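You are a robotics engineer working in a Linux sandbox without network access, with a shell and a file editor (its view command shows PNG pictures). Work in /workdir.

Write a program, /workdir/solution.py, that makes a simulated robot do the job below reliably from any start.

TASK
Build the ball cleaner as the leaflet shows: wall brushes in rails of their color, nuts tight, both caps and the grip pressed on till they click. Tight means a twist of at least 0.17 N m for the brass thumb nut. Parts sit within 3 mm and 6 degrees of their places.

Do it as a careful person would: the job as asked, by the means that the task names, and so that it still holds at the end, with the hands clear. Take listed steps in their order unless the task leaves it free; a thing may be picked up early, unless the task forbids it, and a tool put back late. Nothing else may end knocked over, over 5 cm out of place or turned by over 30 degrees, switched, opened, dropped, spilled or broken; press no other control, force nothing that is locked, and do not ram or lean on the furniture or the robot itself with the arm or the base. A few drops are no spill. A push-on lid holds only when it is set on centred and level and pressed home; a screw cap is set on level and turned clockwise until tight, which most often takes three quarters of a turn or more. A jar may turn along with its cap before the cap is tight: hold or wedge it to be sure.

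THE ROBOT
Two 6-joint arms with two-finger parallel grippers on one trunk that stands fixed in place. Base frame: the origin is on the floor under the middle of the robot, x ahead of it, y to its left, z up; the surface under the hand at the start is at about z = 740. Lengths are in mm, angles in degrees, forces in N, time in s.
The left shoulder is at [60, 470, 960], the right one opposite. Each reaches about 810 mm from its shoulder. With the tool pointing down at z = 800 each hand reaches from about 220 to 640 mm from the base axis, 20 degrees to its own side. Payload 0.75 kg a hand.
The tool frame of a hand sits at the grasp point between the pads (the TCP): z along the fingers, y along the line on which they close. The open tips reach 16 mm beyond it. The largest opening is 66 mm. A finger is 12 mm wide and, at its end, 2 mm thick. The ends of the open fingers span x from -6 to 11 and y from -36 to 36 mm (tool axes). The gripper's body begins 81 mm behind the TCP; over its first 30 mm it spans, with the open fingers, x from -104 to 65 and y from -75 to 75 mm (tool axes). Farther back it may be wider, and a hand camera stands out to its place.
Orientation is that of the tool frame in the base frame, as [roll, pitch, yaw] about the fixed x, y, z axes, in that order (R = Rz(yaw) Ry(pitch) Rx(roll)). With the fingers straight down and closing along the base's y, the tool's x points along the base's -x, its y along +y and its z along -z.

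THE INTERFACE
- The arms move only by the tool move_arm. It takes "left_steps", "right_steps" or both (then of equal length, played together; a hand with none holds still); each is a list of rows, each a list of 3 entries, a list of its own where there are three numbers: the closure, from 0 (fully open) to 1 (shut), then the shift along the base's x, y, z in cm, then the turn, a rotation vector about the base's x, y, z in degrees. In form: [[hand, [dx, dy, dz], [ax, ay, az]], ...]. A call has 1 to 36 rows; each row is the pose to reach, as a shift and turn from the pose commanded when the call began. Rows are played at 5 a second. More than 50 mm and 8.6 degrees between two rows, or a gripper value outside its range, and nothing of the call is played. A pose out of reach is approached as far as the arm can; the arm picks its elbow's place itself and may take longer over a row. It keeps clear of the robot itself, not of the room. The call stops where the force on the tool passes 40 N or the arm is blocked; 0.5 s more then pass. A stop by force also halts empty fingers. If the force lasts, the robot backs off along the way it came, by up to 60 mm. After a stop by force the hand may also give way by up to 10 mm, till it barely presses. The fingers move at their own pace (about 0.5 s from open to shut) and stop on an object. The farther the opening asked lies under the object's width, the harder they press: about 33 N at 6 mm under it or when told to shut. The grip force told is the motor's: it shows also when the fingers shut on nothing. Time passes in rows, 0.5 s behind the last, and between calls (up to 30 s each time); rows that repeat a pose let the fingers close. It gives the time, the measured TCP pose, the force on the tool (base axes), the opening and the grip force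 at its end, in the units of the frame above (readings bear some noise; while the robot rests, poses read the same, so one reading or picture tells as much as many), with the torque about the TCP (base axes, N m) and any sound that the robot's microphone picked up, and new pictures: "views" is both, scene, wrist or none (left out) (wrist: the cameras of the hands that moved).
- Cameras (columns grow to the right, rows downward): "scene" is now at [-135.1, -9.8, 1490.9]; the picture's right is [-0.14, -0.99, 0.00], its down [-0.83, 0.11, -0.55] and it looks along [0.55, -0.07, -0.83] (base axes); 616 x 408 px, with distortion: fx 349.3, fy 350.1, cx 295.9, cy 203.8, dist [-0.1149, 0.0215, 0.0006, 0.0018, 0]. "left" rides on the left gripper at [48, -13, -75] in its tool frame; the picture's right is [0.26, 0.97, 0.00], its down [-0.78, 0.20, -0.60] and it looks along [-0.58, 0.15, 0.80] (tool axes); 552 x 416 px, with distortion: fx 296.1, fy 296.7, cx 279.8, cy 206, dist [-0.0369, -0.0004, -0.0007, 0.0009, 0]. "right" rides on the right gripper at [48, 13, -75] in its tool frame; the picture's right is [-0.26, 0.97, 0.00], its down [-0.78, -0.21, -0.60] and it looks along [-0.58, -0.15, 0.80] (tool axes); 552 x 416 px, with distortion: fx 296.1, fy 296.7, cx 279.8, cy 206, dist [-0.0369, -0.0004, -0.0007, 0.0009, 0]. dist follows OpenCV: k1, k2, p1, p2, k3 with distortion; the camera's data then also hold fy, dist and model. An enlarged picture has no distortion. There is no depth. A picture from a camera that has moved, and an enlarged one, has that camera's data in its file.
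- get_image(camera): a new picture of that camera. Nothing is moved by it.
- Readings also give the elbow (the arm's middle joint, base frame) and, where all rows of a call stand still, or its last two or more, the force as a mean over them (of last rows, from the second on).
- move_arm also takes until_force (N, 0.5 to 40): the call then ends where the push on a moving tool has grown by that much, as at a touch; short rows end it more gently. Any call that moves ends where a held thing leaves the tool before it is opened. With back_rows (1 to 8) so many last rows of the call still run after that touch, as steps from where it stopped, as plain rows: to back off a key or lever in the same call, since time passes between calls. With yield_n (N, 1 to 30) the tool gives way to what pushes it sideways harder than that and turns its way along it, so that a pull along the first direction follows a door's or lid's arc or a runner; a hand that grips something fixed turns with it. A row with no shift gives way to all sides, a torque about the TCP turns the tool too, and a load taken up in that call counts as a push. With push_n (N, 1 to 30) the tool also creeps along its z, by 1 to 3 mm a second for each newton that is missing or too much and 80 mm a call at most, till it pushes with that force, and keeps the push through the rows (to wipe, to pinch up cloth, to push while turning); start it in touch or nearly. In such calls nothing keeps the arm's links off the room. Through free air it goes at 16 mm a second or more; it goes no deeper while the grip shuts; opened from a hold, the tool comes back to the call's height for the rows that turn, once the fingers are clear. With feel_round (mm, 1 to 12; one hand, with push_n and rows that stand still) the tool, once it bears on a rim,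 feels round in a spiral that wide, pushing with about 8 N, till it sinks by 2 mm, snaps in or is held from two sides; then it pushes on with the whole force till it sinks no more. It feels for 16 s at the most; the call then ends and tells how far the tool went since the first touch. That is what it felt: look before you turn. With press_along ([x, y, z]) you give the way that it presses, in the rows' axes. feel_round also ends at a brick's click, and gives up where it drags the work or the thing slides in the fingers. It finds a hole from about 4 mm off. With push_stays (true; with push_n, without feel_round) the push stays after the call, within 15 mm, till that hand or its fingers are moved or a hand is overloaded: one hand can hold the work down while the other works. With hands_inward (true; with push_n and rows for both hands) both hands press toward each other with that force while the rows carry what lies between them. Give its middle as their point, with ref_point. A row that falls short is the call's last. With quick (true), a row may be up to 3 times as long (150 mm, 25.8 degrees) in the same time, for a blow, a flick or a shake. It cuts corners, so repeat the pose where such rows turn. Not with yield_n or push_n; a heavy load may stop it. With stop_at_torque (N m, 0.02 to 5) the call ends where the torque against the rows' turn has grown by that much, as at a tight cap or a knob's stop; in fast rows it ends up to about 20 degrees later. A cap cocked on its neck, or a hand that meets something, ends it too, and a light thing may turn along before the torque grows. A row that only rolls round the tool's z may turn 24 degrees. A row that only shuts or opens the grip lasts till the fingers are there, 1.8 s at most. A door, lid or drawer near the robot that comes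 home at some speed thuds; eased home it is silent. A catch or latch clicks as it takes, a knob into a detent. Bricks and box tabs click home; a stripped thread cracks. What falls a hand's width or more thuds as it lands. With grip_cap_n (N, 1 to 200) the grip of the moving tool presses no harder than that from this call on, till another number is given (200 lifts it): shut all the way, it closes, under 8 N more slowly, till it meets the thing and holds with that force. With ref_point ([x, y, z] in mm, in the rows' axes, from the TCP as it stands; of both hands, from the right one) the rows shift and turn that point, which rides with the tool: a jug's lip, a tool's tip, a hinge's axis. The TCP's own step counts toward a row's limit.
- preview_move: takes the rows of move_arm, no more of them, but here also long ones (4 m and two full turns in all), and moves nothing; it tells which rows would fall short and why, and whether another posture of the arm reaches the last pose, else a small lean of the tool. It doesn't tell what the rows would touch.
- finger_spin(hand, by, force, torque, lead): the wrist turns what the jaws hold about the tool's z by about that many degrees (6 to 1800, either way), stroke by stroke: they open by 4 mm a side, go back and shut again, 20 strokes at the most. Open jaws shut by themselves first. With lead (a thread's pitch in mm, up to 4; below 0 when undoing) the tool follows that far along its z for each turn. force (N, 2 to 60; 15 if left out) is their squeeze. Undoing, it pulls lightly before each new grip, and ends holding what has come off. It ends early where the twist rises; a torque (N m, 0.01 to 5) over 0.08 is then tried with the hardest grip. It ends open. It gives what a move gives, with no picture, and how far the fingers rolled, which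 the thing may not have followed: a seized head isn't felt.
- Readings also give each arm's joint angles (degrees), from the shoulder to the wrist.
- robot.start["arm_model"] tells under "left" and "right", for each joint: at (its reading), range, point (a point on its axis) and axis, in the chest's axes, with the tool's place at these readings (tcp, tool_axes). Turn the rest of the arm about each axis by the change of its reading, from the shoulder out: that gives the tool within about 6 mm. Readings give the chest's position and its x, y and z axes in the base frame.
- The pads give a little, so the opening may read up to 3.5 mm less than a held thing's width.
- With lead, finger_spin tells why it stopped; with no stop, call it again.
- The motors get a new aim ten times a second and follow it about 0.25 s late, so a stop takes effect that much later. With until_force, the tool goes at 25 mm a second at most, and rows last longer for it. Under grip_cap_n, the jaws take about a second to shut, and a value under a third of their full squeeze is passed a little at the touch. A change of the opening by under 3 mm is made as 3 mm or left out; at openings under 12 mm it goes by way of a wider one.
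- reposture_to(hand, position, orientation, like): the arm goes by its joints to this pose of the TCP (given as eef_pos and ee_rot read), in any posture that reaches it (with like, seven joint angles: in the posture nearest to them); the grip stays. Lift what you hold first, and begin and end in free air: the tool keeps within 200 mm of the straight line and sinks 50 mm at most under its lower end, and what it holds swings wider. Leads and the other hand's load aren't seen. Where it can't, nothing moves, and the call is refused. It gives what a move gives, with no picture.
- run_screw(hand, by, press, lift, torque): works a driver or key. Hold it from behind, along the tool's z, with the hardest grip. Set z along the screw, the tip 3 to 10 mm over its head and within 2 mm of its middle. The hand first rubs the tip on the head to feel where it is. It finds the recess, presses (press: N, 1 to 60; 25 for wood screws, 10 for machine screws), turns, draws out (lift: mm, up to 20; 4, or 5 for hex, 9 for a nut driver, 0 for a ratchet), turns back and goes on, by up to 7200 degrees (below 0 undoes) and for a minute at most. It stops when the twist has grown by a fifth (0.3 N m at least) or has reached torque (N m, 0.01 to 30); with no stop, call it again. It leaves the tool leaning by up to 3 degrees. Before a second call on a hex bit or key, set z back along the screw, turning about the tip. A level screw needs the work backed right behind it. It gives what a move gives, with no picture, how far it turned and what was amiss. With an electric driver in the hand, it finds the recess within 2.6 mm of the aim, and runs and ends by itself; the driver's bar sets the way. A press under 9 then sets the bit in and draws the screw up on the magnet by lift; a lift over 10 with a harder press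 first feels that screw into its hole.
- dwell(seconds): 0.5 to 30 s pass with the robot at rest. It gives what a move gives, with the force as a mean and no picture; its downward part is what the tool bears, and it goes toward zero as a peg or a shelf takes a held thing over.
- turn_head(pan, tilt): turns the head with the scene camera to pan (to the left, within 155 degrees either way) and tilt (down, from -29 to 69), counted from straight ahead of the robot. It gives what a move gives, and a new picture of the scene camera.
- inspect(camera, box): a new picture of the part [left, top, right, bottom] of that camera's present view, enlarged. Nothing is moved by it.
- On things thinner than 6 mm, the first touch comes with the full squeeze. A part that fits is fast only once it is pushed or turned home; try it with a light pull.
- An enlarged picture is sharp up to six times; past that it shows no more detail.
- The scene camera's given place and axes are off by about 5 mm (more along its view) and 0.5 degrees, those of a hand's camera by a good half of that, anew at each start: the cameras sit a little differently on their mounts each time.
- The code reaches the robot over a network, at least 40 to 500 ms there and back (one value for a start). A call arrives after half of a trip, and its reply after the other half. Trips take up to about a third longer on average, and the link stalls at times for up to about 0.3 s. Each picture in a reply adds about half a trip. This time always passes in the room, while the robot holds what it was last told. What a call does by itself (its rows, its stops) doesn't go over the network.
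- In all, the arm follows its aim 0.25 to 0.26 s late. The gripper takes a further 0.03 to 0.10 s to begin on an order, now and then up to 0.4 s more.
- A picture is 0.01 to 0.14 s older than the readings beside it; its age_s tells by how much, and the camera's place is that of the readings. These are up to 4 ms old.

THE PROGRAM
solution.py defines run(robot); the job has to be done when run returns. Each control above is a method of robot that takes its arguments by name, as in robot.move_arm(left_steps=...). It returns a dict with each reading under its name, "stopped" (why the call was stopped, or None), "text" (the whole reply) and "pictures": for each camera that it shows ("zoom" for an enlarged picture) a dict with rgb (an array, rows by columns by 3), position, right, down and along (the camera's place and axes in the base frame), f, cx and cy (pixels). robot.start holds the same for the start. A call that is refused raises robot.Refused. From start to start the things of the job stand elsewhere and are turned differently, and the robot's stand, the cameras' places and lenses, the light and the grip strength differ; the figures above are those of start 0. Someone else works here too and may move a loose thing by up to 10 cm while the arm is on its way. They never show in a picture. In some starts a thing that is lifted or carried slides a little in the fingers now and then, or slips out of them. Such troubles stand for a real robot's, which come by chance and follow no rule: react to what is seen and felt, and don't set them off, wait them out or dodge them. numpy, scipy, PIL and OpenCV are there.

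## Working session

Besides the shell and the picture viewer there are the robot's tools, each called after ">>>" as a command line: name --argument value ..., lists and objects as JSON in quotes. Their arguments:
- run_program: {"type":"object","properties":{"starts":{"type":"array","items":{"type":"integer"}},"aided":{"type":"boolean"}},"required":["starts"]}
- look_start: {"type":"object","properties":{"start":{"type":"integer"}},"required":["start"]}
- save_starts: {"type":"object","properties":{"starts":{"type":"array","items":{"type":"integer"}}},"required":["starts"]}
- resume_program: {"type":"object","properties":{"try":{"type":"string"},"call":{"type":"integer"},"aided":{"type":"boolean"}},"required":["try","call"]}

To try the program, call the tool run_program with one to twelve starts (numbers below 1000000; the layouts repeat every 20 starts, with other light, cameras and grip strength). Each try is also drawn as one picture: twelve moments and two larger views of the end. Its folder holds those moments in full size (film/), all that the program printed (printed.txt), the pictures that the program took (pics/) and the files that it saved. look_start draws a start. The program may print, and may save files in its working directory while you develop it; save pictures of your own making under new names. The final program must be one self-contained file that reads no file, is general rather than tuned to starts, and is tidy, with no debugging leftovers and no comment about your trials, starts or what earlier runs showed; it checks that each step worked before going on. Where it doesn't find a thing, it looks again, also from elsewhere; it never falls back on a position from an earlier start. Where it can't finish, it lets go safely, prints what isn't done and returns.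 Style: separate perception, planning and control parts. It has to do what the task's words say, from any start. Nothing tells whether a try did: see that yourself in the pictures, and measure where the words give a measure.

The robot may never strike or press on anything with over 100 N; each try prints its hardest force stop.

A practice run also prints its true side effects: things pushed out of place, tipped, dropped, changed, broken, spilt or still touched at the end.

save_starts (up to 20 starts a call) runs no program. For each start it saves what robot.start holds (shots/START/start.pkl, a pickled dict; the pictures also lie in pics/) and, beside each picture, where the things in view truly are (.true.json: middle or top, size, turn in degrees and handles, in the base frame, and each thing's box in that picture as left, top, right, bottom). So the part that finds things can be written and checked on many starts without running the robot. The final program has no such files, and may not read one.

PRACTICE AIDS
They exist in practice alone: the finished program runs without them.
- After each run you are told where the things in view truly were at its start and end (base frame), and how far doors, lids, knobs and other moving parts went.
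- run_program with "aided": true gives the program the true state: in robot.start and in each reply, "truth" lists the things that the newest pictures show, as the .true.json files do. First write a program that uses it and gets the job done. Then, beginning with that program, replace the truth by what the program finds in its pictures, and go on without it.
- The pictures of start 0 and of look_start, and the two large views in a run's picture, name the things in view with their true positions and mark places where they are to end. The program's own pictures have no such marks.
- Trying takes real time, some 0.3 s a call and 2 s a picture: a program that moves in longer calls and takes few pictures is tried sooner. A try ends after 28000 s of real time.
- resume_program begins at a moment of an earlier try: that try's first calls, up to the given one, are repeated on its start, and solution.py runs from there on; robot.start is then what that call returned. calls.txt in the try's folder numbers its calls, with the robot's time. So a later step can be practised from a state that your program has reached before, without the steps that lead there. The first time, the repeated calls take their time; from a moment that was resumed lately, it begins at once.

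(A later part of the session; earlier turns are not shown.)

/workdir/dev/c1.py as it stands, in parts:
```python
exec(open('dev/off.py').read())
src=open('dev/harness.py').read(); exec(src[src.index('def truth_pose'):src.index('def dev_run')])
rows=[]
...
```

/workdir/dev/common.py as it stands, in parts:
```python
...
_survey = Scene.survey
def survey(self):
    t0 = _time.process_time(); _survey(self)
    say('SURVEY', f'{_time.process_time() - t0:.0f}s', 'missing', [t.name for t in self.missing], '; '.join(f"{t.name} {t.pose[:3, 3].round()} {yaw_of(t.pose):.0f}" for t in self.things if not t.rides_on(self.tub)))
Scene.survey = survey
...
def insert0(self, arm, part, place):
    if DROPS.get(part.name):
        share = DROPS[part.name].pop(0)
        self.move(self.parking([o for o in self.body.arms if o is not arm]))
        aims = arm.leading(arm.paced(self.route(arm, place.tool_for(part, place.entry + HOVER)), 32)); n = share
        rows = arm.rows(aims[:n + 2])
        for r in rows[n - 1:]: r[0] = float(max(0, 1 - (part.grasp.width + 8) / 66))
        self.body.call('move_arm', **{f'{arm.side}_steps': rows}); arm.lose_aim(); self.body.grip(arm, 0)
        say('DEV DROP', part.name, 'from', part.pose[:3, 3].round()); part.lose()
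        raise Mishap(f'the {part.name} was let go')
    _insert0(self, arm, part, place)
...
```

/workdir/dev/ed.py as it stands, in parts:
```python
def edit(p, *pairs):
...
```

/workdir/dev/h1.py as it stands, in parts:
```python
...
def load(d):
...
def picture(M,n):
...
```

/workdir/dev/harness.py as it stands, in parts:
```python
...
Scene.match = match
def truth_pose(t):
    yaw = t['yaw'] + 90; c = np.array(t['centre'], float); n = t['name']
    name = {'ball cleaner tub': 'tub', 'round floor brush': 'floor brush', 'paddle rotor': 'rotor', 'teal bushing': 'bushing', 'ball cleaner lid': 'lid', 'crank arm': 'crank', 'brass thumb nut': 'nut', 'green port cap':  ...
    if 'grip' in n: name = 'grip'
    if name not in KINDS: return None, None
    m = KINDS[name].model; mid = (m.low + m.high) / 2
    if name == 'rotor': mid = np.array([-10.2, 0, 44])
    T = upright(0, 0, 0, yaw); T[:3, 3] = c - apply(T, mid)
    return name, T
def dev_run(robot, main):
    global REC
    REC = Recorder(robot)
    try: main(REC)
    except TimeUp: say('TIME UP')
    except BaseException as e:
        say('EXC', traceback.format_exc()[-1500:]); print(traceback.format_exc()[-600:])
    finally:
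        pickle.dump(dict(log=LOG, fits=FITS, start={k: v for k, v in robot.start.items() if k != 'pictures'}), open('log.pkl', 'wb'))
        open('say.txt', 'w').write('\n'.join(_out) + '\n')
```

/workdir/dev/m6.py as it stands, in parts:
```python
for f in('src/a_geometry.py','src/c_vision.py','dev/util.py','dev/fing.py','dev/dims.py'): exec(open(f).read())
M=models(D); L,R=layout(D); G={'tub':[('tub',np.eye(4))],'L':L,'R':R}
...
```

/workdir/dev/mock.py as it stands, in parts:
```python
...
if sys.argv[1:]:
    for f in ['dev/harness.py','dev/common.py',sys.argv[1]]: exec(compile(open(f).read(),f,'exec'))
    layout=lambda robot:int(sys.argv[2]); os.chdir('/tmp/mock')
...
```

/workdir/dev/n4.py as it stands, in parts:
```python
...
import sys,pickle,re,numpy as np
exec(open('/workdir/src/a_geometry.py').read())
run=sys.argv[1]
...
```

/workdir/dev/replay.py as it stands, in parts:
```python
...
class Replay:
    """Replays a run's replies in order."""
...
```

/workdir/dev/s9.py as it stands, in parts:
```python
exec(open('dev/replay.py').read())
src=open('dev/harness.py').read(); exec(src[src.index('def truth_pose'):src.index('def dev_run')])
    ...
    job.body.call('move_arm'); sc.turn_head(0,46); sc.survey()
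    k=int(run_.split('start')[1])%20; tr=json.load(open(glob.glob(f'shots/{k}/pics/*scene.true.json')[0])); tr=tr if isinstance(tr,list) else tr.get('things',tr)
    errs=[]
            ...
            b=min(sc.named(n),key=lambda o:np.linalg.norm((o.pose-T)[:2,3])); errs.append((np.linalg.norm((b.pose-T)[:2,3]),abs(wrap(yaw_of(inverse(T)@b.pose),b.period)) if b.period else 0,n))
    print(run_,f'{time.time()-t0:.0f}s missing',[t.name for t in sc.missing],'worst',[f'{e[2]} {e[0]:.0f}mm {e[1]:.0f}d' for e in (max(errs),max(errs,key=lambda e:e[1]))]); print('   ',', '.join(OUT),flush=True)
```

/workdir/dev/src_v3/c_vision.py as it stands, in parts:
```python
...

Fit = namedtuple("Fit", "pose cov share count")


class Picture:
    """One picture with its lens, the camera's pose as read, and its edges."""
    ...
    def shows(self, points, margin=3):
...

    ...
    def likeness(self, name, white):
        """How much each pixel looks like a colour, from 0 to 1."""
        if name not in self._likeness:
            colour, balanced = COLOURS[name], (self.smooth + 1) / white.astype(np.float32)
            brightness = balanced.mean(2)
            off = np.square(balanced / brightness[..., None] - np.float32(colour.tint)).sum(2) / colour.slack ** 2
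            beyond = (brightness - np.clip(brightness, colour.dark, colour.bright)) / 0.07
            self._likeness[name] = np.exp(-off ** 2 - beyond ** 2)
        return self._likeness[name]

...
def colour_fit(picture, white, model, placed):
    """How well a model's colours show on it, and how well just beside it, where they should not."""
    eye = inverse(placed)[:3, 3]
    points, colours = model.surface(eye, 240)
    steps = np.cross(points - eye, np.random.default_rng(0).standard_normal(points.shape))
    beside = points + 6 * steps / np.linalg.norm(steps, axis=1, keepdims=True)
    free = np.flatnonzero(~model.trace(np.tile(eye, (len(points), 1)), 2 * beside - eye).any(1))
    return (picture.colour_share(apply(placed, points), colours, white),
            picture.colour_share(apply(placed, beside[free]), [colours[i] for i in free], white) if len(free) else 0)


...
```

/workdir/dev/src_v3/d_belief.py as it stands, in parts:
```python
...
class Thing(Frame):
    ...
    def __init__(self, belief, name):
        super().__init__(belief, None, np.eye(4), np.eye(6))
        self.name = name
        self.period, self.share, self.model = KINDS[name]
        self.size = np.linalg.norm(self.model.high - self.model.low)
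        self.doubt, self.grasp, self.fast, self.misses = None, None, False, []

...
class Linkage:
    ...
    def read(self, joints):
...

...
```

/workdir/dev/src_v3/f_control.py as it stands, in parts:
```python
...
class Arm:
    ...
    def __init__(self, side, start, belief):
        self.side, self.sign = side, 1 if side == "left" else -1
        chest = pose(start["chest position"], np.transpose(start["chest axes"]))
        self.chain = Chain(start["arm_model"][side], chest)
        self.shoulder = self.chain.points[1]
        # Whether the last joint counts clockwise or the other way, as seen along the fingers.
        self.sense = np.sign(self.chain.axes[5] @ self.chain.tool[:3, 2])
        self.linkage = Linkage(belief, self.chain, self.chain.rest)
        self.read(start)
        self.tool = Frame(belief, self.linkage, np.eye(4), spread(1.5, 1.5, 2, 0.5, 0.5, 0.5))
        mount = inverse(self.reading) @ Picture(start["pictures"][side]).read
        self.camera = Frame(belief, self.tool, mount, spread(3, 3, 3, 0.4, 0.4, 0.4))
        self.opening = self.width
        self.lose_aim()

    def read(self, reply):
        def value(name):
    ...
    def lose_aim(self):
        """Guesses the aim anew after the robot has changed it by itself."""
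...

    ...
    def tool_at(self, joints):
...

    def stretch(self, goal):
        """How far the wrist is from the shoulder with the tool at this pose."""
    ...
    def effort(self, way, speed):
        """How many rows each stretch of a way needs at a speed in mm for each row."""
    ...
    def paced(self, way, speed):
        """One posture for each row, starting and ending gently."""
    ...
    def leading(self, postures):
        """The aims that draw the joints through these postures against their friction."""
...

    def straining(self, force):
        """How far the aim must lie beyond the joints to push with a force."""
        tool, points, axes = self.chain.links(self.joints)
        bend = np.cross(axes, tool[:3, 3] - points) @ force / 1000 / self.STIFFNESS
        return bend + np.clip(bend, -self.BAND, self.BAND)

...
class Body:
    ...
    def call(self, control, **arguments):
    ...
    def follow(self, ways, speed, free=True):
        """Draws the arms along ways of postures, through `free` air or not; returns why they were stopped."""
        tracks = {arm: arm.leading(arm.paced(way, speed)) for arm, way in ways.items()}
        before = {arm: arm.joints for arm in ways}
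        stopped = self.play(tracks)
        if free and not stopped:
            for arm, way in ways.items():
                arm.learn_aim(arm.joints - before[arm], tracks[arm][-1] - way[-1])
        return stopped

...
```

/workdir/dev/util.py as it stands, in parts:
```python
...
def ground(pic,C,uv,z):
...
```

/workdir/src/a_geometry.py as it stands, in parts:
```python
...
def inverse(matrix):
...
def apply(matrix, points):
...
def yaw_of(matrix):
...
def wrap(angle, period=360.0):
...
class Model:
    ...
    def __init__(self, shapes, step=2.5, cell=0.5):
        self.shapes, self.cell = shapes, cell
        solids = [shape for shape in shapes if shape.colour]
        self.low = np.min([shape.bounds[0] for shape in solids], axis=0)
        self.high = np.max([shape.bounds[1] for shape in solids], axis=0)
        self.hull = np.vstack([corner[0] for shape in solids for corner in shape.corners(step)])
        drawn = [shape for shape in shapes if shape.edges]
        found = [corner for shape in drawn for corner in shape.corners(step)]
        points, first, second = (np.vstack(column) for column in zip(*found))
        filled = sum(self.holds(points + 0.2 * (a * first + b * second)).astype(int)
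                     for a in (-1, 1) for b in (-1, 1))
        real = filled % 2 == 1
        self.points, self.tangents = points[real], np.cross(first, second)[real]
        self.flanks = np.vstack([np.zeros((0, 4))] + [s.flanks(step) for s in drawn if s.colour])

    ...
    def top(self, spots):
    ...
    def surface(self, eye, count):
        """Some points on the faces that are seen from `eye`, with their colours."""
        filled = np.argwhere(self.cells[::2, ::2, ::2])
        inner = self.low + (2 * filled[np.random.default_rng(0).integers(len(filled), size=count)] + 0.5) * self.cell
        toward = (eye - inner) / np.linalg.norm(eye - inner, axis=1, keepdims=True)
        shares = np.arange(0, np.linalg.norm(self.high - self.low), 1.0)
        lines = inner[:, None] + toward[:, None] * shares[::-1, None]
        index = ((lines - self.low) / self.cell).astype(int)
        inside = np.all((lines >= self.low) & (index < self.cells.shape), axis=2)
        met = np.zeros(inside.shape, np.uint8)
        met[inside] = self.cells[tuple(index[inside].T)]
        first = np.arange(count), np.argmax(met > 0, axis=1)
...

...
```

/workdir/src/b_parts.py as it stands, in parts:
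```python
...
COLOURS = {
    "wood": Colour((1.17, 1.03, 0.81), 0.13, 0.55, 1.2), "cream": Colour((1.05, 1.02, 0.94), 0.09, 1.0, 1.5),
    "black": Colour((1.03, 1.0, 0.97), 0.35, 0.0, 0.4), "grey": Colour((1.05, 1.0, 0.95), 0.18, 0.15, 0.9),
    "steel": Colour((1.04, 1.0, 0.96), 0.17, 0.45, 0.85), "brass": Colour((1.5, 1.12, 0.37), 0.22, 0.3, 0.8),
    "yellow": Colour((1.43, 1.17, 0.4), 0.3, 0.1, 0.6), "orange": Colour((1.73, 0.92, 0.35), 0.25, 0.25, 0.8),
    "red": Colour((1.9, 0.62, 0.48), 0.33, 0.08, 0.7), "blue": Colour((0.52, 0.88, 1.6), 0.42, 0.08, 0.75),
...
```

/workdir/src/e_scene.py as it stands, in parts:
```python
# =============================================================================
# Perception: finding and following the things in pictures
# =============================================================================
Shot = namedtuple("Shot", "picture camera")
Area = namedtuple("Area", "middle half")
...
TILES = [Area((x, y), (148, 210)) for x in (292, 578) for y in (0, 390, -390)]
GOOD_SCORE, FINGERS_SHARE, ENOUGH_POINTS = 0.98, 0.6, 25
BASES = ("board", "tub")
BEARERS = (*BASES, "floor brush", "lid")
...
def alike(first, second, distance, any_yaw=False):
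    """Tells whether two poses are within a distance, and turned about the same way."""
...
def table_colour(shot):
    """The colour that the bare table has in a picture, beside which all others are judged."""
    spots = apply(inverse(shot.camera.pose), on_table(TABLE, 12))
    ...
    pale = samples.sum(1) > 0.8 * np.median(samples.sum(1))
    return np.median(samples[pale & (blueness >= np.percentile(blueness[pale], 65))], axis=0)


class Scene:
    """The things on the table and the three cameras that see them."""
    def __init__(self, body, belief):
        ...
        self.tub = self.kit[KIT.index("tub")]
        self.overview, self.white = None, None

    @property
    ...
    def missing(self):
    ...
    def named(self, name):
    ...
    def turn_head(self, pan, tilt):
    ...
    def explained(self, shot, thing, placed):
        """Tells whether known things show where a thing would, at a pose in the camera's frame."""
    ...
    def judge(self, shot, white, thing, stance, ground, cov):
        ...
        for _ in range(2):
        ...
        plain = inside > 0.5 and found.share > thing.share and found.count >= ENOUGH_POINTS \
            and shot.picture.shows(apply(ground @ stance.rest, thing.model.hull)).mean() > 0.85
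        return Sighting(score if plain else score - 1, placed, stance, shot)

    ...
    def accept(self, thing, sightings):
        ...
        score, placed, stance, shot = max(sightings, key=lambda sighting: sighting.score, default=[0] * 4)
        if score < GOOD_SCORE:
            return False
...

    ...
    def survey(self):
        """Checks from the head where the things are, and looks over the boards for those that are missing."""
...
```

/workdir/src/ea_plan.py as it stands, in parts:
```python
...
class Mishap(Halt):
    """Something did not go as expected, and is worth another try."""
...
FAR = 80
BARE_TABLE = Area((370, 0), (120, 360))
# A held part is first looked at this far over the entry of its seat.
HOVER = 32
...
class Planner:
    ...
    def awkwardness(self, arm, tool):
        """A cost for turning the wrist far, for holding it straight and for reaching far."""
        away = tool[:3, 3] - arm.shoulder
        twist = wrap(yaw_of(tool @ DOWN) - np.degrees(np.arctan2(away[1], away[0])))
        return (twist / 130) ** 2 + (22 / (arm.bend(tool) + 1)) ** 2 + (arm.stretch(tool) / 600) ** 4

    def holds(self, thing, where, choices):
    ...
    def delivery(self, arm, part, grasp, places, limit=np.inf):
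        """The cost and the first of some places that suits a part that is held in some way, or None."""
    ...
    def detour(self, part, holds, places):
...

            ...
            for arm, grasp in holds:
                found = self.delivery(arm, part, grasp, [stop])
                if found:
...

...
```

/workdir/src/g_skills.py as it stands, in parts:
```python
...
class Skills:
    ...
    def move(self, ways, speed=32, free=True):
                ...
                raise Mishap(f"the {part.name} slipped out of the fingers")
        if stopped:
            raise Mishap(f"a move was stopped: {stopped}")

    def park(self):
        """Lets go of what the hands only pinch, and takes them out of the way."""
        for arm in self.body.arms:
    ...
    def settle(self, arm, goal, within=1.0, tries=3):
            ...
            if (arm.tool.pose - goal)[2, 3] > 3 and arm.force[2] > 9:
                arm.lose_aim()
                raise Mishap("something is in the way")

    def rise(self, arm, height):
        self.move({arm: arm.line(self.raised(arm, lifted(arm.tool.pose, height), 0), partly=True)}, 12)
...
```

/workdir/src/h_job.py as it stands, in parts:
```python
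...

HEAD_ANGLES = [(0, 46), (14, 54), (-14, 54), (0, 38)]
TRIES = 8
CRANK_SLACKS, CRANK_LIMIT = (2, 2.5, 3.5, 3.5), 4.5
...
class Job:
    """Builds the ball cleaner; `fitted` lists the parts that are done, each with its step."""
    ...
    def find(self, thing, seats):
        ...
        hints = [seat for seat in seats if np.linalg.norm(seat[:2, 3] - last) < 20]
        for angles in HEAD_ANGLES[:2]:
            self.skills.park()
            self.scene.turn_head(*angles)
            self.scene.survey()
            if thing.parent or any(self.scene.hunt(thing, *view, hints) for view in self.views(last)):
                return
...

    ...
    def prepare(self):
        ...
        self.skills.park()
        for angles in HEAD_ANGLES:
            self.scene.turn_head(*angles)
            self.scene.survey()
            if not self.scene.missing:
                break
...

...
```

```bash
cd /workdir && python3 - <<'E'
exec(open('dev/ed.py').read())
edit('src/c_vision.py',
('''        """How much each pixel looks like a colour, from 0 to 1."""
        if name not in self._likeness:
            colour, balanced = COLOURS[name], (self.smooth + 1) / white.astype(np.float32)
            brightness = balanced.mean(2)
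            off = np.square(balanced / brightness[..., None] - np.float32(colour.tint)).sum(2) / colour.slack ** 2
''','''        """How much each pixel looks like a colour, from 0 to 1; an overexposed channel may stand for a brighter one."""
        if name not in self._likeness:
            colour, balanced = COLOURS[name], (self.smooth + 1) / white.astype(np.float32)
            tint = np.float32(colour.tint)
            full = (balanced / tint).max(2, keepdims=True) * tint
            balanced = np.where(self.smooth > OVEREXPOSED, full, balanced)
            brightness = balanced.mean(2)
            off = np.square(balanced / brightness[..., None] - tint).sum(2) / colour.slack ** 2
'''),
('''Fit = namedtuple("Fit", "pose cov share count")
''','''Fit = namedtuple("Fit", "pose cov share count")
OVEREXPOSED = 246
'''))
edit('src/b_parts.py',('0.13, 0.55, 1.2)','0.14, 0.55, 1.13)'))
edit('src/e_scene.py',('''            and shot.picture.shows(apply(ground @ stance.rest, thing.model.hull)).mean() > 0.85
''','''            and shot.picture.shows(apply(ground @ stance.rest, thing.model.hull)).mean() > 0.85 \\
            and not self.explained(shot, thing, ground @ stance.rest)
'''))
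E
cat > dev/s10.py <<'E'
exec(open('dev/replay.py').read())
src=open('dev/harness.py').read(); exec(src[src.index('def truth_pose'):src.index('def dev_run')])
class Still(Replay):
    def inspect(s, camera, box):
        c=[i for i in range(2,8) if s.log[i]['name']=='inspect']
        return s.reply(min(c,key=lambda i:np.abs(np.array(s.log[i]['args']['box'])-box).sum()))
    def reply(s,i):
        r=Replay.reply(s,i)
        for p in (r.get('pictures') or {}).values():
            v=p['rgb'].astype(np.float32)
            if s.gain is None:
                pic=Picture(p)
                class C: pose=pic.read
                s.gain=1 if not s.level else s.level/table_colour(Shot(pic,C)).mean()*s.cast
            m=v.mean(2,keepdims=True); v=m+(v-m)*s.sat
            p['rgb']=np.clip(v*s.gain,0,255).astype(np.uint8)
        return r
_accept=Scene.accept
def accept(self,thing,sightings):
    r=_accept(self,thing,sightings); top=sorted(sightings,key=lambda s:-s.score)
    other=[s.score for s in top if np.linalg.norm((s.ground-top[0].ground)[:3,3])>15]
    OUT.append((top[0].score if top else 0,other[0] if other else -1,thing.name[:9])); return r
Scene.accept=accept
for arg in sys.argv[1:]:
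    run_,level=arg.split(':'); run_='runs/'+run_; rng=np.random.default_rng(int(level)+len(run_))
    OUT=[]; rb=Still(run_); rb.level=float(level); rb.gain=None; rb.cast=1+0.03*rng.standard_normal(3); rb.sat=rng.uniform(.9,1.1) if rb.level else 1; job=Job(rb); sc=job.scene; t0=time.time()
    job.body.call('move_arm'); sc.turn_head(0,46); sc.survey()
    k=int(run_.split('start')[1])%20; tr=json.load(open(glob.glob(f'shots/{k}/pics/*scene.true.json')[0]))['things']
    errs=[]
    for t in tr:
        n,T=truth_pose(t)
        if n and sc.named(n):
            b=min(sc.named(n),key=lambda o:np.linalg.norm((o.pose-T)[:2,3])); errs.append((np.linalg.norm((b.pose-T)[:2,3]),abs(wrap(yaw_of(inverse(T)@b.pose),b.period)) if b.period else 0,n))
    print(arg,sc.white.round(),f'{time.time()-t0:.0f}s missing',[t.name for t in sc.missing],'worst',[f'{e[2]} {e[0]:.0f}mm {e[1]:.0f}d' for e in (max(errs),max(errs,key=lambda e:e[1]))],'low',', '.join(f'{n} {a:.2f}' for a,b,n in sorted(OUT)[:4]),flush=True)
E
(python3 dev/s10.py 023_start111:0 023_start100:0 021_start0:260 021_start1:275 021_start3:290 021_start5:245 021_start6:150 > /tmp/a.txt 2>&1 &  python3 dev/s10.py 023_start110:0 023_start107:0 021_start2:260 021_start4:275 021_start7:290 021_start9:245 021_start10:230 > /tmp/b.txt 2>&1; wait); cat /tmp/a.txt /tmp/b.txt
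```

```text
023_start111:0 [241. 233. 223.] 32s missing [] worst ['seal ring 12mm 0d', 'blue wall brush 8mm 2d'] low board 1.15, red wall  1.15, board 1.18, floor bru 1.18
023_start100:0 [238. 242. 235.] 28s missing [] worst ['seal ring 9mm 0d', 'red wall brush 7mm 3d'] low red wall  1.03, floor bru 1.11, board 1.21, blue wall 1.21
021_start0:260 [238. 255. 255.] 28s missing [] worst ['seal ring 10mm 1d', 'blue wall brush 9mm 3d'] low lid 1.13, board 1.17, grip 1.18, red wall  1.18
021_start1:275 [255. 255. 255.] 26s missing [] worst ['seal ring 9mm 0d', 'blue wall brush 6mm 2d'] low board 1.04, red wall  1.07, board 1.08, blue wall 1.12
021_start3:290 [255. 255. 255.] 17s missing ['board', 'lid', 'port cap', 'crank', 'grip', 'nut', 'nut', 'nut', 'shaft cap'] worst ['seal ring 15mm 1d', 'blue wall brush 14mm 3d'] low lid -0.66, crank -0.22, board -0.08, grip 0.00
021_start5:245 [251. 255. 250.] 27s missing [] worst ['seal ring 5mm 0d', 'blue wall brush 3mm 3d'] low crank 1.08, lid 1.17, red wall  1.17, rotor 1.18
021_start6:150 [156. 154. 149.] 28s missing [] worst ['lid 9mm 0d', 'red wall brush 7mm 2d'] low floor bru 1.11, red wall  1.16, nut 1.21, rotor 1.21
023_start110:0 [254. 254. 254.] 31s missing ['board', 'lid', 'port cap', 'crank', 'grip', 'nut', 'nut', 'nut', 'shaft cap'] worst ['seal ring 8mm 1d', 'blue wall brush 7mm 3d'] low lid -0.70, shaft cap -0.68, port cap -0.18, nut -0.16
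023_start107:0 [237. 236. 233.] 31s missing [] worst ['seal ring 4mm 0d', 'blue wall brush 2mm 2d'] low red wall  1.12, crank 1.13, floor bru 1.13, board 1.14
021_start2:260 [222. 255. 255.] 29s missing [] worst ['seal ring 7mm 1d', 'blue wall brush 4mm 3d'] low lid 1.19, crank 1.19, rotor 1.21, red wall  1.21
021_start4:275 [255. 255. 255.] 16s missing ['board', 'lid', 'port cap', 'crank', 'grip', 'nut', 'nut', 'nut', 'shaft cap'] worst ['seal ring 13mm 0d', 'red wall brush 10mm 3d'] low lid -0.79, crank -0.09, board -0.00, grip 0.00
021_start7:290 [255. 255. 255.] 27s missing ['lid'] worst ['crank 10mm 1d', 'red wall brush 6mm 3d'] low lid 0.78, blue wall 1.03, board 1.04, crank 1.05
021_start9:245 [238. 246. 245.] 29s missing [] worst ['seal ring 6mm 0d', 'red wall brush 4mm 2d'] low crank 1.17, board 1.18, seal ring 1.18, floor bru 1.19
021_start10:230 [227. 226. 228.] 28s missing [] worst ['seal ring 11mm 1d', 'rotor 8mm 121d'] low floor bru 1.12, red wall  1.19, seal ring 1.20, blue wall 1.22
```

```bash
cd /workdir && cat > dev/s11.py <<'E'
src=open('dev/s10.py').read()
exec(src[:src.index('for arg in')])
_cf=colour_fit
def colour_fit(picture,white,model,placed):
    r=_cf(picture,white,model,placed); LAST[:]=r; return r
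LAST=[0,0]
_j=Scene.judge
def judge(self,shot,white,thing,stance,ground,cov):
    s=_j(self,shot,white,thing,stance,ground,cov)
    if thing.name in NAMES:
        base=s.score if s.score>0.6 else s.score+1
        print('  ',thing.name,s.ground[:3,3].round(),round(yaw_of(s.ground)),f'score {s.score:.2f} in {LAST[0]:.2f} beside {LAST[1]:.2f} share~{base-0.6*LAST[0]+0.5*LAST[1]-0.2*(thing.name in BASES):.2f}')
        cv2.imwrite('/tmp/like.png',np.vstack([shot.picture.rgb[...,::-1],np.repeat((255*shot.picture.likeness(thing.model.shapes[0].colour,white)).astype(np.uint8)[...,None],3,2)]))
    return s
Scene.judge=judge
NAMES=sys.argv.pop(1).split(',')
exec(src[src.index('for arg in'):])
E
python3 dev/s11.py board 023_start110:0; python3 -c "
import cv2; a=cv2.imread('/tmp/like.png'); h=a.shape[0]//2
b=cv2.vconcat([a[150:270,130:460],a[h+150:h+270,130:460]]); cv2.imwrite('/tmp/m.jpg',cv2.resize(b,None,fx=3.5,fy=3.5,interpolation=cv2.INTER_NEAREST))"
```

```text
Traceback (most recent call last):
  File "/workdir/dev/s11.py", line 17, in <module>
    exec(src[src.index('for arg in'):])
             ~~~~~~~~~^^^^^^^^^^^^^^
ValueError: substring not found
[ WARN:0@0.006] global loadsave.cpp:275 findDecoder imread_('/tmp/like.png'): can't open/read file: check file path/integrity
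Traceback (most recent call last):
  File "<string>", line 2, in <module>
    import cv2; a=cv2.imread('/tmp/like.png'); h=a.shape[0]//2
                                                 ^^^^^^^
AttributeError: 'NoneType' object has no attribute 'shape'
```

View /tmp/m.jpg

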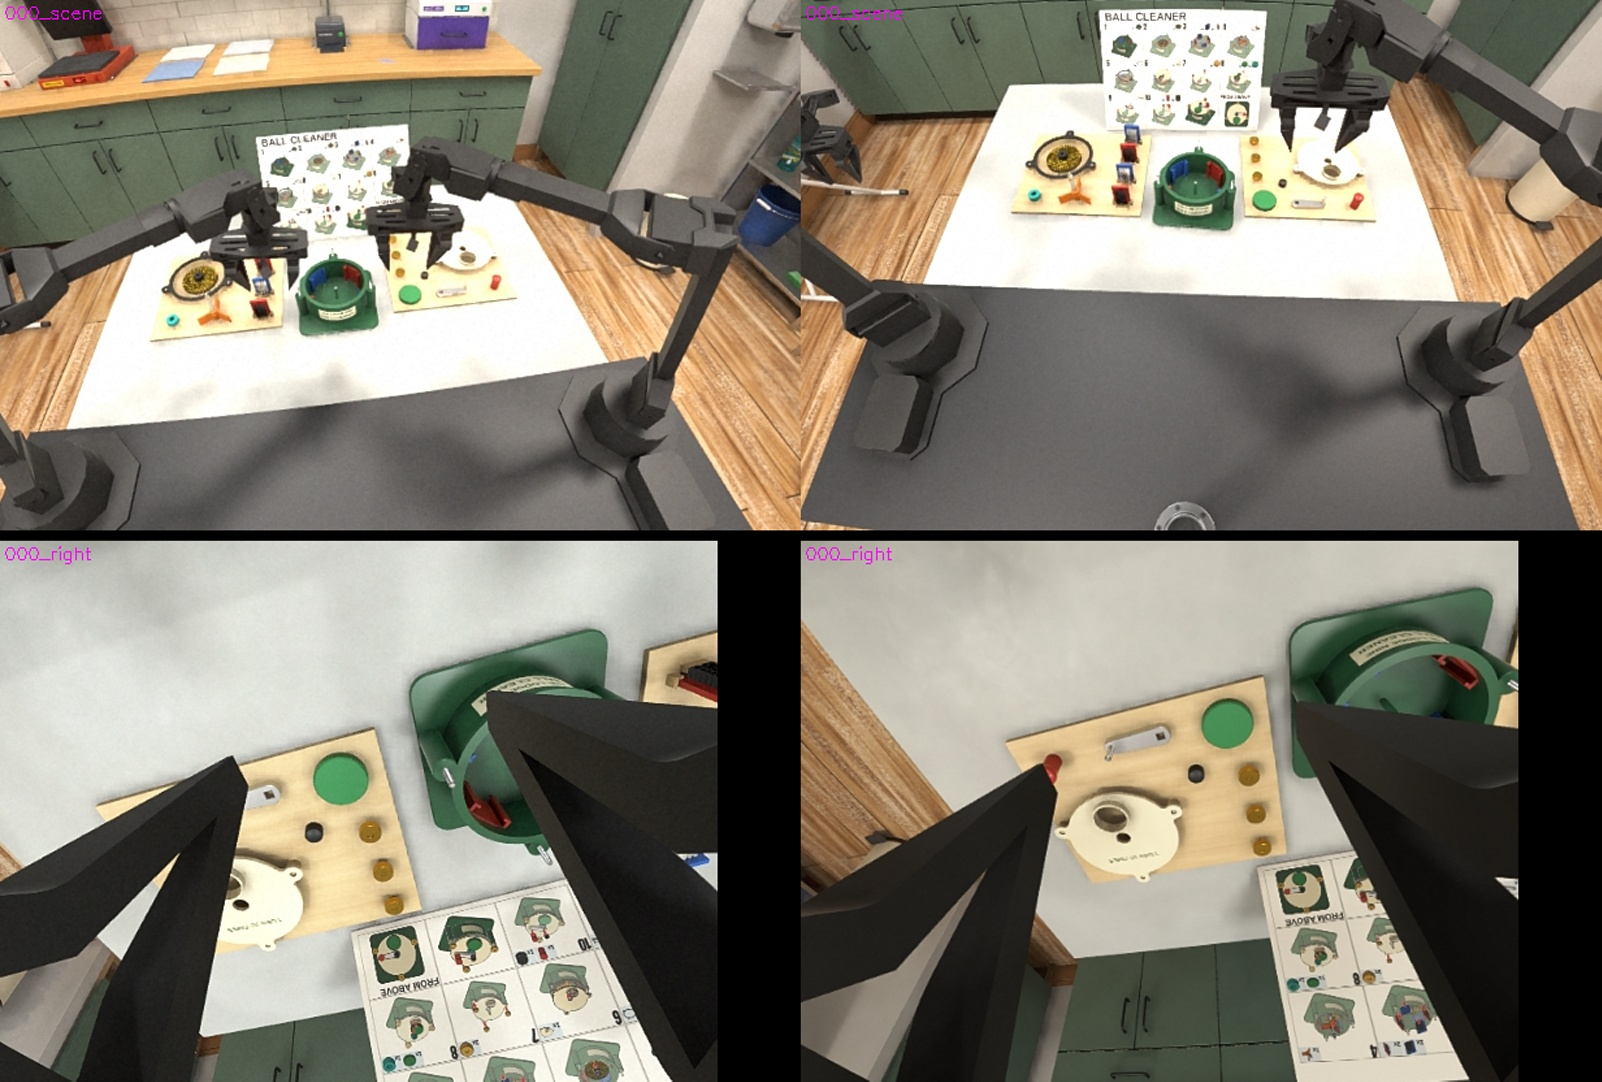

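```bash
cd /workdir && sed -i 's/^src=open(.dev\/s10.py.).read()/S10=open("dev\/s10.py").read()/; s/exec(src\[:src.index(.for arg in.)\])/exec(S10[:S10.index("for arg in")])/; s/exec(src\[src.index(.for arg in.):\])/exec(S10[S10.index("for arg in"):])/' dev/s11.py && python3 dev/s11.py board 023_start110:0; python3 -c "
import cv2; a=cv2.imread('/tmp/like.png'); h=a.shape[0]//2
b=cv2.vconcat([a[150:270,130:460],a[h+150:h+270,130:460]]); cv2.imwrite('/tmp/m.jpg',cv2.resize(b,None,fx=3,fy=3,interpolation=cv2.INTER_NEAREST)); print(a[235,400],a[230,360],a[200,345],a[195,190],a[230,230],a[260,300])"
```

```text
   board [567. 297. 740.] -2 score 1.25 in 0.65 beside 0.01 share~0.66
   board [567. 297. 740.] 178 score 1.24 in 0.66 beside 0.05 share~0.66
   board [584. 277. 740.] 89 score 1.07 in 0.62 beside 0.15 share~0.57
   board [ 573. -270.  740.] 1 score 1.07 in 0.68 beside 0.11 share~0.52
   board [ 573. -270.  740.] -179 score 1.14 in 0.70 beside 0.00 share~0.52
   board [ 573. -271.  740.] 1 score 1.07 in 0.68 beside 0.11 share~0.52
   board [ 573. -271.  740.] -179 score 1.14 in 0.69 beside 0.00 share~0.52
   board [ 594. -277.  740.] 90 score 0.82 in 0.60 beside 0.43 share~0.47
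   board [ 627. -271.  740.] 149 score -0.71 in 0.59 beside 1.00 share~0.24
   board [624. 209. 740.] 53 score -0.43 in 0.39 beside 0.45 share~0.36
   board [559. 191. 740.] -2 score 0.03 in 0.49 beside 0.01 share~0.54
   board [630. 219. 740.] 63 score -0.63 in 0.34 beside 0.50 share~0.22
   board [723. 287. 739.] 178 score -0.35 in 0.29 beside 0.24 share~0.40
   board [624. 311. 739.] 89 score -0.34 in 0.43 beside 0.25 share~0.33
   board [654. 313. 740.] 33 score -0.45 in 0.36 beside 0.08 share~0.17
   board [ 679. -478.  740.] 75 score 0.17 in 0.74 beside 0.17 share~0.61
   board [ 666. -405.  739.] 47 score -0.37 in 0.53 beside 0.25 share~0.24
   board [ 725. -450.  740.] 8 score -0.40 in 0.69 beside 0.40 share~0.18
   board [ 708. -301.  739.] 16 score -0.61 in 0.24 beside 0.25 share~0.17
   board [ 709. -409.  740.] 122 score -0.54 in 0.59 beside 0.50 share~0.16
023_start110:0 [254. 254. 254.] 23s missing ['board', 'lid', 'port cap', 'crank', 'grip', 'nut', 'nut', 'nut', 'shaft cap'] worst ['seal ring 8mm 1d', 'blue wall brush 7mm 3d'] low lid -0.70, shaft cap -0.68, port cap -0.18, nut -0.16
[ 82 121  66] [17 25 82] [12 17 66] [ 91 124  75] [55 71 40] [71 99 58]
```

View /tmp/m.jpg

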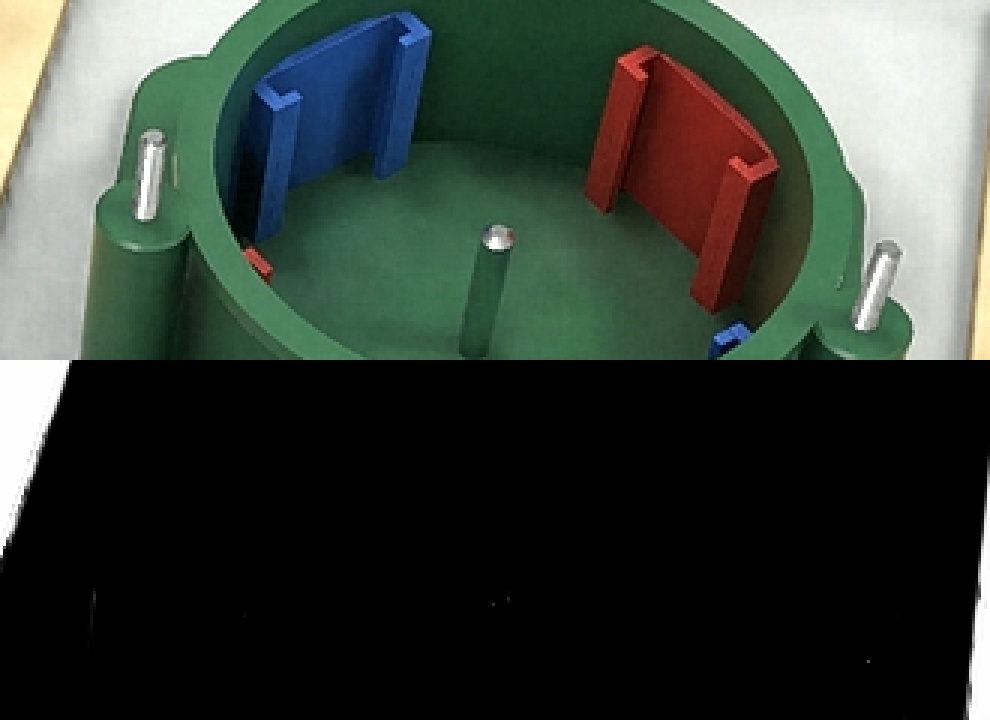

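```bash
cd /workdir && python3 - <<'E'
exec(open('dev/ed.py').read())
edit('src/c_vision.py',
('''            tint = np.float32(colour.tint)
            full = (balanced / tint).max(2, keepdims=True) * tint
            balanced = np.where(self.smooth > OVEREXPOSED, full, balanced)
''','''            tint, clipped = np.float32(colour.tint), self.smooth > OVEREXPOSED
            level = np.where(clipped, np.float32(1.4), balanced / tint).min(2, keepdims=True)
            balanced = np.maximum(balanced, level * tint)
'''))
edit('src/b_parts.py',('0.14, 0.55, 1.13)','0.14, 0.55, 1.2)'))
edit('src/e_scene.py',('''    """The colour that the bare table has in a picture, beside which all others are judged."""''',
'''    """The colour of the bare table in a picture, beside which all others are judged; it may lie past pure white."""'''),
('''    return np.median(samples[pale & (blueness >= np.percentile(blueness[pale], 65))], axis=0)
''','''    white = np.median(samples[pale & (blueness >= np.percentile(blueness[pale], 65))], axis=0)
    return np.where(white > 253, 265, white)
'''))
E
(python3 dev/s10.py 023_start111:0 023_start100:0 021_start0:260 021_start1:275 021_start3:290 021_start5:250 023_start101:268 023_start102:256 > /tmp/a.txt 2>&1 &  python3 dev/s10.py 023_start107:0 021_start2:260 021_start4:275 021_start7:290 021_start9:245 021_start10:0 023_start105:264 023_start106:240 > /tmp/b.txt 2>&1; wait); cat /tmp/a.txt /tmp/b.txt
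```

```text
023_start111:0 [241. 233. 223.] 26s missing [] worst ['seal ring 12mm 0d', 'blue wall brush 8mm 2d'] low red wall  1.15, board 1.18, board 1.19, floor bru 1.19
023_start100:0 [238. 242. 235.] 25s missing [] worst ['seal ring 9mm 0d', 'red wall brush 7mm 3d'] low red wall  1.03, floor bru 1.11, board 1.21, blue wall 1.21
021_start0:260 [238. 265. 265.] 26s missing [] worst ['seal ring 10mm 1d', 'blue wall brush 9mm 3d'] low lid 1.14, board 1.18, red wall  1.18, crank 1.19
021_start1:275 [265. 265. 265.] 27s missing [] worst ['seal ring 9mm 0d', 'blue wall brush 6mm 2d'] low board 1.03, red wall  1.07, board 1.08, blue wall 1.12
021_start3:290 [265. 265. 265.] 27s missing [] worst ['seal ring 16mm 1d', 'blue wall brush 15mm 3d'] low board 0.98, board 1.09, crank 1.10, lid 1.11
021_start5:250 [265. 265. 246.] 26s missing [] worst ['seal ring 4mm 0d', 'blue wall brush 1mm 3d'] low crank 1.06, floor bru 1.09, board 1.16, red wall  1.16
023_start101:268 [265. 265. 265.] 24s missing [] worst ['seal ring 15mm 1d', 'blue wall brush 12mm 2d'] low floor bru 1.06, blue wall 1.16, red wall  1.16, crank 1.18
023_start102:256 [265. 265. 251.] 25s missing [] worst ['lid 9mm 1d', 'blue wall brush 6mm 3d'] low board 1.06, red wall  1.16, rotor 1.17, floor bru 1.19
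023_start107:0 [237. 236. 233.] 27s missing [] worst ['seal ring 4mm 0d', 'blue wall brush 2mm 2d'] low red wall  1.12, crank 1.13, floor bru 1.13, board 1.16
021_start2:260 [222. 265. 265.] 27s missing [] worst ['seal ring 7mm 1d', 'blue wall brush 4mm 3d'] low lid 1.19, red wall  1.21, crank 1.21, seal ring 1.21
021_start4:275 [265. 265. 265.] 16s missing ['board', 'lid', 'port cap', 'crank', 'grip', 'nut', 'nut', 'nut', 'shaft cap'] worst ['seal ring 13mm 0d', 'rotor 9mm 120d'] low lid -0.75, crank -0.23, board -0.00, grip 0.00
021_start7:290 [265. 265. 265.] 26s missing [] worst ['crank 10mm 1d', 'red wall brush 5mm 3d'] low blue wall 1.05, board 1.08, floor bru 1.09, crank 1.10
021_start9:245 [238. 246. 245.] 26s missing [] worst ['seal ring 6mm 0d', 'red wall brush 4mm 2d'] low crank 1.17, seal ring 1.18, board 1.19, floor bru 1.19
021_start10:0 [198. 200. 203.] 27s missing [] worst ['seal ring 9mm 1d', 'blue wall brush 8mm 3d'] low floor bru 1.14, red wall  1.20, seal ring 1.20, crank 1.20
023_start105:264 [250. 265. 265.] 25s missing [] worst ['seal ring 5mm 0d', 'blue wall brush 3mm 2d'] low board 1.14, lid 1.16, floor bru 1.17, board 1.19
023_start106:240 [233. 239. 238.] 25s missing [] worst ['seal ring 9mm 0d', 'blue wall brush 6mm 2d'] low floor bru 1.11, seal ring 1.21, lid 1.22, blue wall 1.25
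```

```bash
cd /workdir && (python3 dev/s11.py board 021_start4:275 | head -12 > /tmp/a.txt &  python3 dev/s11.py "red wall brush,floor brush" 023_start100:0 | head -24 > /tmp/b.txt; wait); cat /tmp/a.txt /tmp/b.txt
```

```text
   board [562. 288. 740.] -1 score 1.10 in 0.61 beside 0.00 share~0.53
   board [ 572. -303.  740.] 0 score 0.70 in 0.67 beside 0.76 share~0.48
   board [ 572. -274.  740.] -179 score 0.59 in 0.67 beside 1.00 share~1.49
   board [562. 288. 740.] 179 score 0.65 in 0.63 beside 0.92 share~0.54
   board [580. 267. 740.] 88 score 0.68 in 0.61 beside 0.71 share~0.47
   board [ 567. -297.  740.] 0 score 0.69 in 0.66 beside 0.76 share~0.48
   board [ 568. -269.  740.] -179 score 0.59 in 0.68 beside 1.00 share~1.48
   board [ 587. -104.  740.] 90 score -0.23 in 0.41 beside 0.06 share~0.35
   board [ 588. -248.  740.] 91 score 0.63 in 0.66 beside 0.77 share~0.41
   board [ 378. -428.  740.] 90 score -0.19 in 0.41 beside 0.08 share~0.41
   board [573. 188. 740.] 122 score -0.30 in 0.48 beside 0.22 share~0.32
   board [564. 353. 740.] 179 score -0.00 in 0.65 beside 0.03 share~0.43
   floor brush [609. 368. 749.] 0 score 1.11 in 0.80 beside 0.20 share~0.74
   red wall brush [ 471. -387.  749.] -148 score -0.45 in 0.64 beside 0.16 share~0.25
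   red wall brush [ 466. -389.  749.] -167 score -0.39 in 0.62 beside 0.00 share~0.23
   red wall brush [ 463. -392.  749.] 149 score -0.38 in 0.45 beside 0.00 share~0.35
   red wall brush [ 483. -395.  749.] -150 score -0.59 in 0.44 beside 0.20 share~0.24
   red wall brush [ 457. -377.  749.] -147 score -0.38 in 0.59 beside 0.04 share~0.29
   red wall brush [469. 190. 749.] 1 score 1.28 in 0.76 beside 0.05 share~0.84
   red wall brush [610. 191. 749.] 3 score 1.09 in 0.64 beside 0.02 share~0.72
   red wall brush [633. 178. 749.] -77 score -0.19 in 0.46 beside 0.19 share~0.63
   red wall brush [634. 185. 749.] -58 score -0.28 in 0.48 beside 0.25 share~0.56
   red wall brush [483. 187. 749.] -74 score -0.47 in 0.32 beside 0.56 share~0.61
   red wall brush [ 471. -387.  749.] -148 score -0.45 in 0.65 beside 0.16 share~0.25
   red wall brush [ 462. -392.  749.] 152 score -0.41 in 0.45 beside 0.00 share~0.33
   red wall brush [ 463. -392.  749.] 150 score -0.44 in 0.45 beside 0.00 share~0.30
   red wall brush [ 462. -383.  749.] 89 score -0.41 in 0.56 beside 0.00 share~0.26
   red wall brush [ 483. -395.  749.] -150 score -0.59 in 0.44 beside 0.20 share~0.24
   red wall brush [626. 176. 749.] -77 score -0.16 in 0.49 beside 0.20 share~0.64
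   red wall brush [620. 193. 749.] 13 score 1.03 in 0.60 beside 0.05 share~0.69
   red wall brush [632. 179. 749.] -56 score -0.42 in 0.27 beside 0.31 share~0.57
   red wall brush [680. 190. 749.] 3 score 0.02 in 0.45 beside 0.00 share~0.75
   red wall brush [619. 181. 749.] -59 score 0.80 in 0.60 beside 0.24 share~0.56
023_start100:0 [238. 242. 235.] 24s missing [] worst ['seal ring 9mm 0d', 'red wall brush 7mm 3d'] low red wall  1.03, floor bru 1.11, board 1.21, blue wall 1.21
```

```bash
cd /workdir && python3 - <<'E'
exec(open('dev/ed.py').read())
edit('src/c_vision.py',
('''    beside = points + 6 * steps / np.linalg.norm(steps, axis=1, keepdims=True)
''','''    beside = points + max(6, model.size / 25) * steps / np.linalg.norm(steps, axis=1, keepdims=True)
'''))
edit('src/a_geometry.py',
('''        self.hull = np.vstack(''','''        self.size = np.linalg.norm(self.high - self.low)
        self.hull = np.vstack('''),
('''np.arange(0, np.linalg.norm(self.high - self.low), 1.0)''','''np.arange(0, self.size, 1.0)'''))
edit('src/d_belief.py',('''        self.size = np.linalg.norm(self.model.high - self.model.low)
''','''        self.size = self.model.size
'''))
edit('src/e_scene.py',
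('''GOOD_SCORE, FINGERS_SHARE, ENOUGH_POINTS = 0.98, 0.6, 25
''','''FINGERS_SHARE, ENOUGH_POINTS = 0.6, 25
# Each further survey is made with another pan and tilt of the head, and asks a lower score of a sighting.
SURVEYS = [(0, 46, 0.98), (14, 54, 0.92), (-14, 54, 0.88), (0, 38, 0.84)]
'''),
('''        self.overview, self.white = None, None
''','''        self.overview, self.white, self.good_score = None, None, None
'''),
('''if score < GOOD_SCORE:''','''if score < self.good_score:'''),
('''    def survey(self):
        """Checks from the head where the things are, and looks over the boards for those that are missing."""
''','''    def survey(self, pan, tilt, good_score):
        """Checks from the head where the things are, and looks over the boards for those that are missing."""
        self.turn_head(pan, tilt)
        self.good_score = good_score
'''))
edit('src/h_job.py',
('''HEAD_ANGLES = [(0, 46), (14, 54), (-14, 54), (0, 38)]
''',''),
('''        for angles in HEAD_ANGLES[:2]:
            self.skills.park()
            self.scene.turn_head(*angles)
            self.scene.survey()
''','''        for survey in SURVEYS[:3]:
            self.skills.park()
            self.scene.survey(*survey)
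'''),
('''        for angles in HEAD_ANGLES:
            self.scene.turn_head(*angles)
            self.scene.survey()
''','''        for survey in SURVEYS:
            self.scene.survey(*survey)
'''))
edit('src/f_control.py',
('''    def straining(self, force):''','''    def eased(self, aims):
        """Some aims, after as many more as it takes to get from the present aim to the first of them."""
        count = int(self.effort([self.aim, aims[0]], 40)[0])
        return [*np.linspace(self.aim, aims[0], count + 2)[1:-1], *aims]

    def straining(self, force):'''),
('''tracks = {arm: arm.leading(arm.paced(way, speed)) for''','''tracks = {arm: arm.eased(arm.leading(arm.paced(way, speed))) for'''),
('''        self.opening = self.width
''','''        self.opening = self.width
        # The poses to which something has kept the tool from going.
        self.setbacks = []
'''))
edit('src/g_skills.py',
('''        if stopped:
            raise Mishap(f"a move was stopped: {stopped}")
''','''        if stopped:
            for arm, way in ways.items():
                arm.setbacks.append(arm.tool_at(way[-1]))
            raise Mishap(f"a move was stopped: {stopped}")
'''),
('''                arm.lose_aim()
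                raise Mishap("something is in the way")
''','''                arm.lose_aim()
                arm.setbacks.append(goal)
                raise Mishap("something is in the way")
'''))
edit('src/ea_plan.py',
('''        """A cost for turning the wrist far, for holding it straight and for reaching far."""''',
'''        """A cost for turning the wrist far, for holding it straight, for reaching far and for earlier setbacks."""'''),
('''(arm.stretch(tool) / 600) ** 4
''','''(arm.stretch(tool) / 600) ** 4 \\
            + SETBACK * sum(alike(tool, setback, 50) for setback in arm.setbacks)
'''),
('''found = self.delivery(arm, part, grasp, [stop])''','''found = self.delivery(arm, part, grasp, [stop], SETBACK)'''),
('''BARE_TABLE = Area((370, 0), (120, 360))
''','''BARE_TABLE = Area((385, 0), (100, 360))
SETBACK = 8
'''))
edit('dev/common.py',('''def survey(self):
    t0 = _time.process_time(); _survey(self)''','''def survey(self, *a):
    t0 = _time.process_time(); _survey(self, *a)'''))
E
grep -ln "survey()\|turn_head(0, *46)" dev/*.py | tr '\n' ' '; sed -i 's/sc.turn_head(0,46); sc.survey()/sc.survey(*SURVEYS[0])/' dev/s9.py dev/s10.py; cat dev/mock.py | head -60
```

```text
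dev/s10.py dev/s7.py dev/s8.py dev/s9.py dev/t1.py dev/x1.py dev/x2.py dev/x3.py """A kinematic stand-in to shake out plain errors: python3 dev/mock.py [script]"""
exec(open('dev/off.py').read())
START=pickle.load(open('shots/0/start.pkl','rb'))
tiny=np.eye(6)*1e-2
class Mock:
    class Refused(Exception): pass
    def __init__(s):
        s.start=START; s.state={k:v for k,v in START.items() if k!='pictures'}; s.state['time']=0.; s.job=None; s.strokes=0; s.snap=False
        s.cmd={}; s.joints={}
    def base(s,**k): return {**s.state,'stopped':None,'text':'',**k}
    def move_arm(s,left_steps=None,right_steps=None,**k):
        job=s.job; stopped=None; heard=None
        for arm,rows in ((job.body.left,left_steps),(job.body.right,right_steps)):
            if not rows: continue
            assert len(rows)<=36
            sd=arm.side; T0=s.cmd.get(sd,arm.reading); J=s.joints.get(sd,arm.joints); prev=T0
            for c,d,r in rows:
                T=pose(T0[:3,3]+10*np.array(d),turn(r)@T0[:3,:3]); tw=pose_twist(inverse(prev)@T)
                if np.linalg.norm(tw[:3])>50 or (np.linalg.norm(tw[3:])>8.6 and not (np.linalg.norm(tw[3:5])<1 and abs(tw[5])<=24)): raise s.Refused(f'step {tw}')
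                prev=T; J=arm.chain.solve(T,J)
            s.cmd[sd]=T; s.joints[sd]=J
            s.state[sd+'_eef_pos']=T[:3,3].tolist(); s.state[sd+'_ee_rot']=Rotation.from_matrix(T[:3,:3]).as_euler('xyz',True).tolist()
            s.state[sd+'_joint angles']=np.insert(J,2,0).tolist(); w=(1-c)*66
            near=[t for t in job.scene.things if t.grasp and t.grasp.width and (t.parent is arm.tool or np.linalg.norm(((t.pose@t.grasp.tool)-T)[:3,3])<25)]
            s.state[sd+'_grip_width']=max([w]+[t.grasp.width-1.3 for t in near]); s.state['time']+=0.2*len(rows)+0.9
        if 'stop_at_torque' in k:
            s.strokes+=1
            if s.strokes>=7: stopped='torque'; s.strokes=0
        for sd in ('left','right'): s.state[sd+'_torque']=[0,0,0.4 if not s.strokes else 0.1]
        if s.snap: heard='snap'; s.snap=False
        return s.base(stopped=stopped,heard=heard)
    def turn_head(s,**k): return s.base(pictures={'scene':START['pictures']['scene']})
    def inspect(s,**k): return dict(pictures={'zoom':START['pictures']['scene']},text='',stopped=None)
    def get_image(s,camera): return dict(pictures={camera:START['pictures'][camera]},text='',stopped=None)
Arm.BAND=Arm.BAND*0+0.011; Arm.SAG=Arm.SAG*0; Arm.STIFFNESS=Arm.STIFFNESS*10; Arm.READ_STIFFNESS=Arm.READ_STIFFNESS*100
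Scene.measure=lambda *a,**k: True
Scene.calibrate=lambda *a: True
Scene.realign=lambda *a: 0
def survey(sc):
    for n,T in LAY+RAY+[('tub',upright(530,10,740,3))]:
        t=next((t for t in sc.kit if t.name==n and not t.parent and not t.grasp),None)
        if t and not hasattr(sc,'once'): t.put(sc.table,inverse(sc.table.pose)@T,tiny); t.doubt=tiny
    sc.once=1
Scene.survey=survey
def hunt(sc,thing,*a):
    thing.put(sc.table,upright(380,200 if thing.pose[1,3]>0 else -250,0,30)@rests(thing.name)[-1],tiny); return True
Scene.hunt=hunt
_bd=Skills.bear_down
def bd(self,*a): M.snap=True; _bd(self,*a)
Skills.bear_down=bd
M=Mock(); _init=Job.__init__
def init(self,robot): _init(self,robot); M.job=self
Job.__init__=init
os.makedirs('/tmp/mock',exist_ok=True)
if sys.argv[1:]:
    for f in ['dev/harness.py','dev/common.py',sys.argv[1]]: exec(compile(open(f).read(),f,'exec'))
    layout=lambda robot:int(sys.argv[2]); os.chdir('/tmp/mock')
t0=time.time(); run(M); print('robot time',round(M.state['time']),'cpu',round(time.time()-t0))
```

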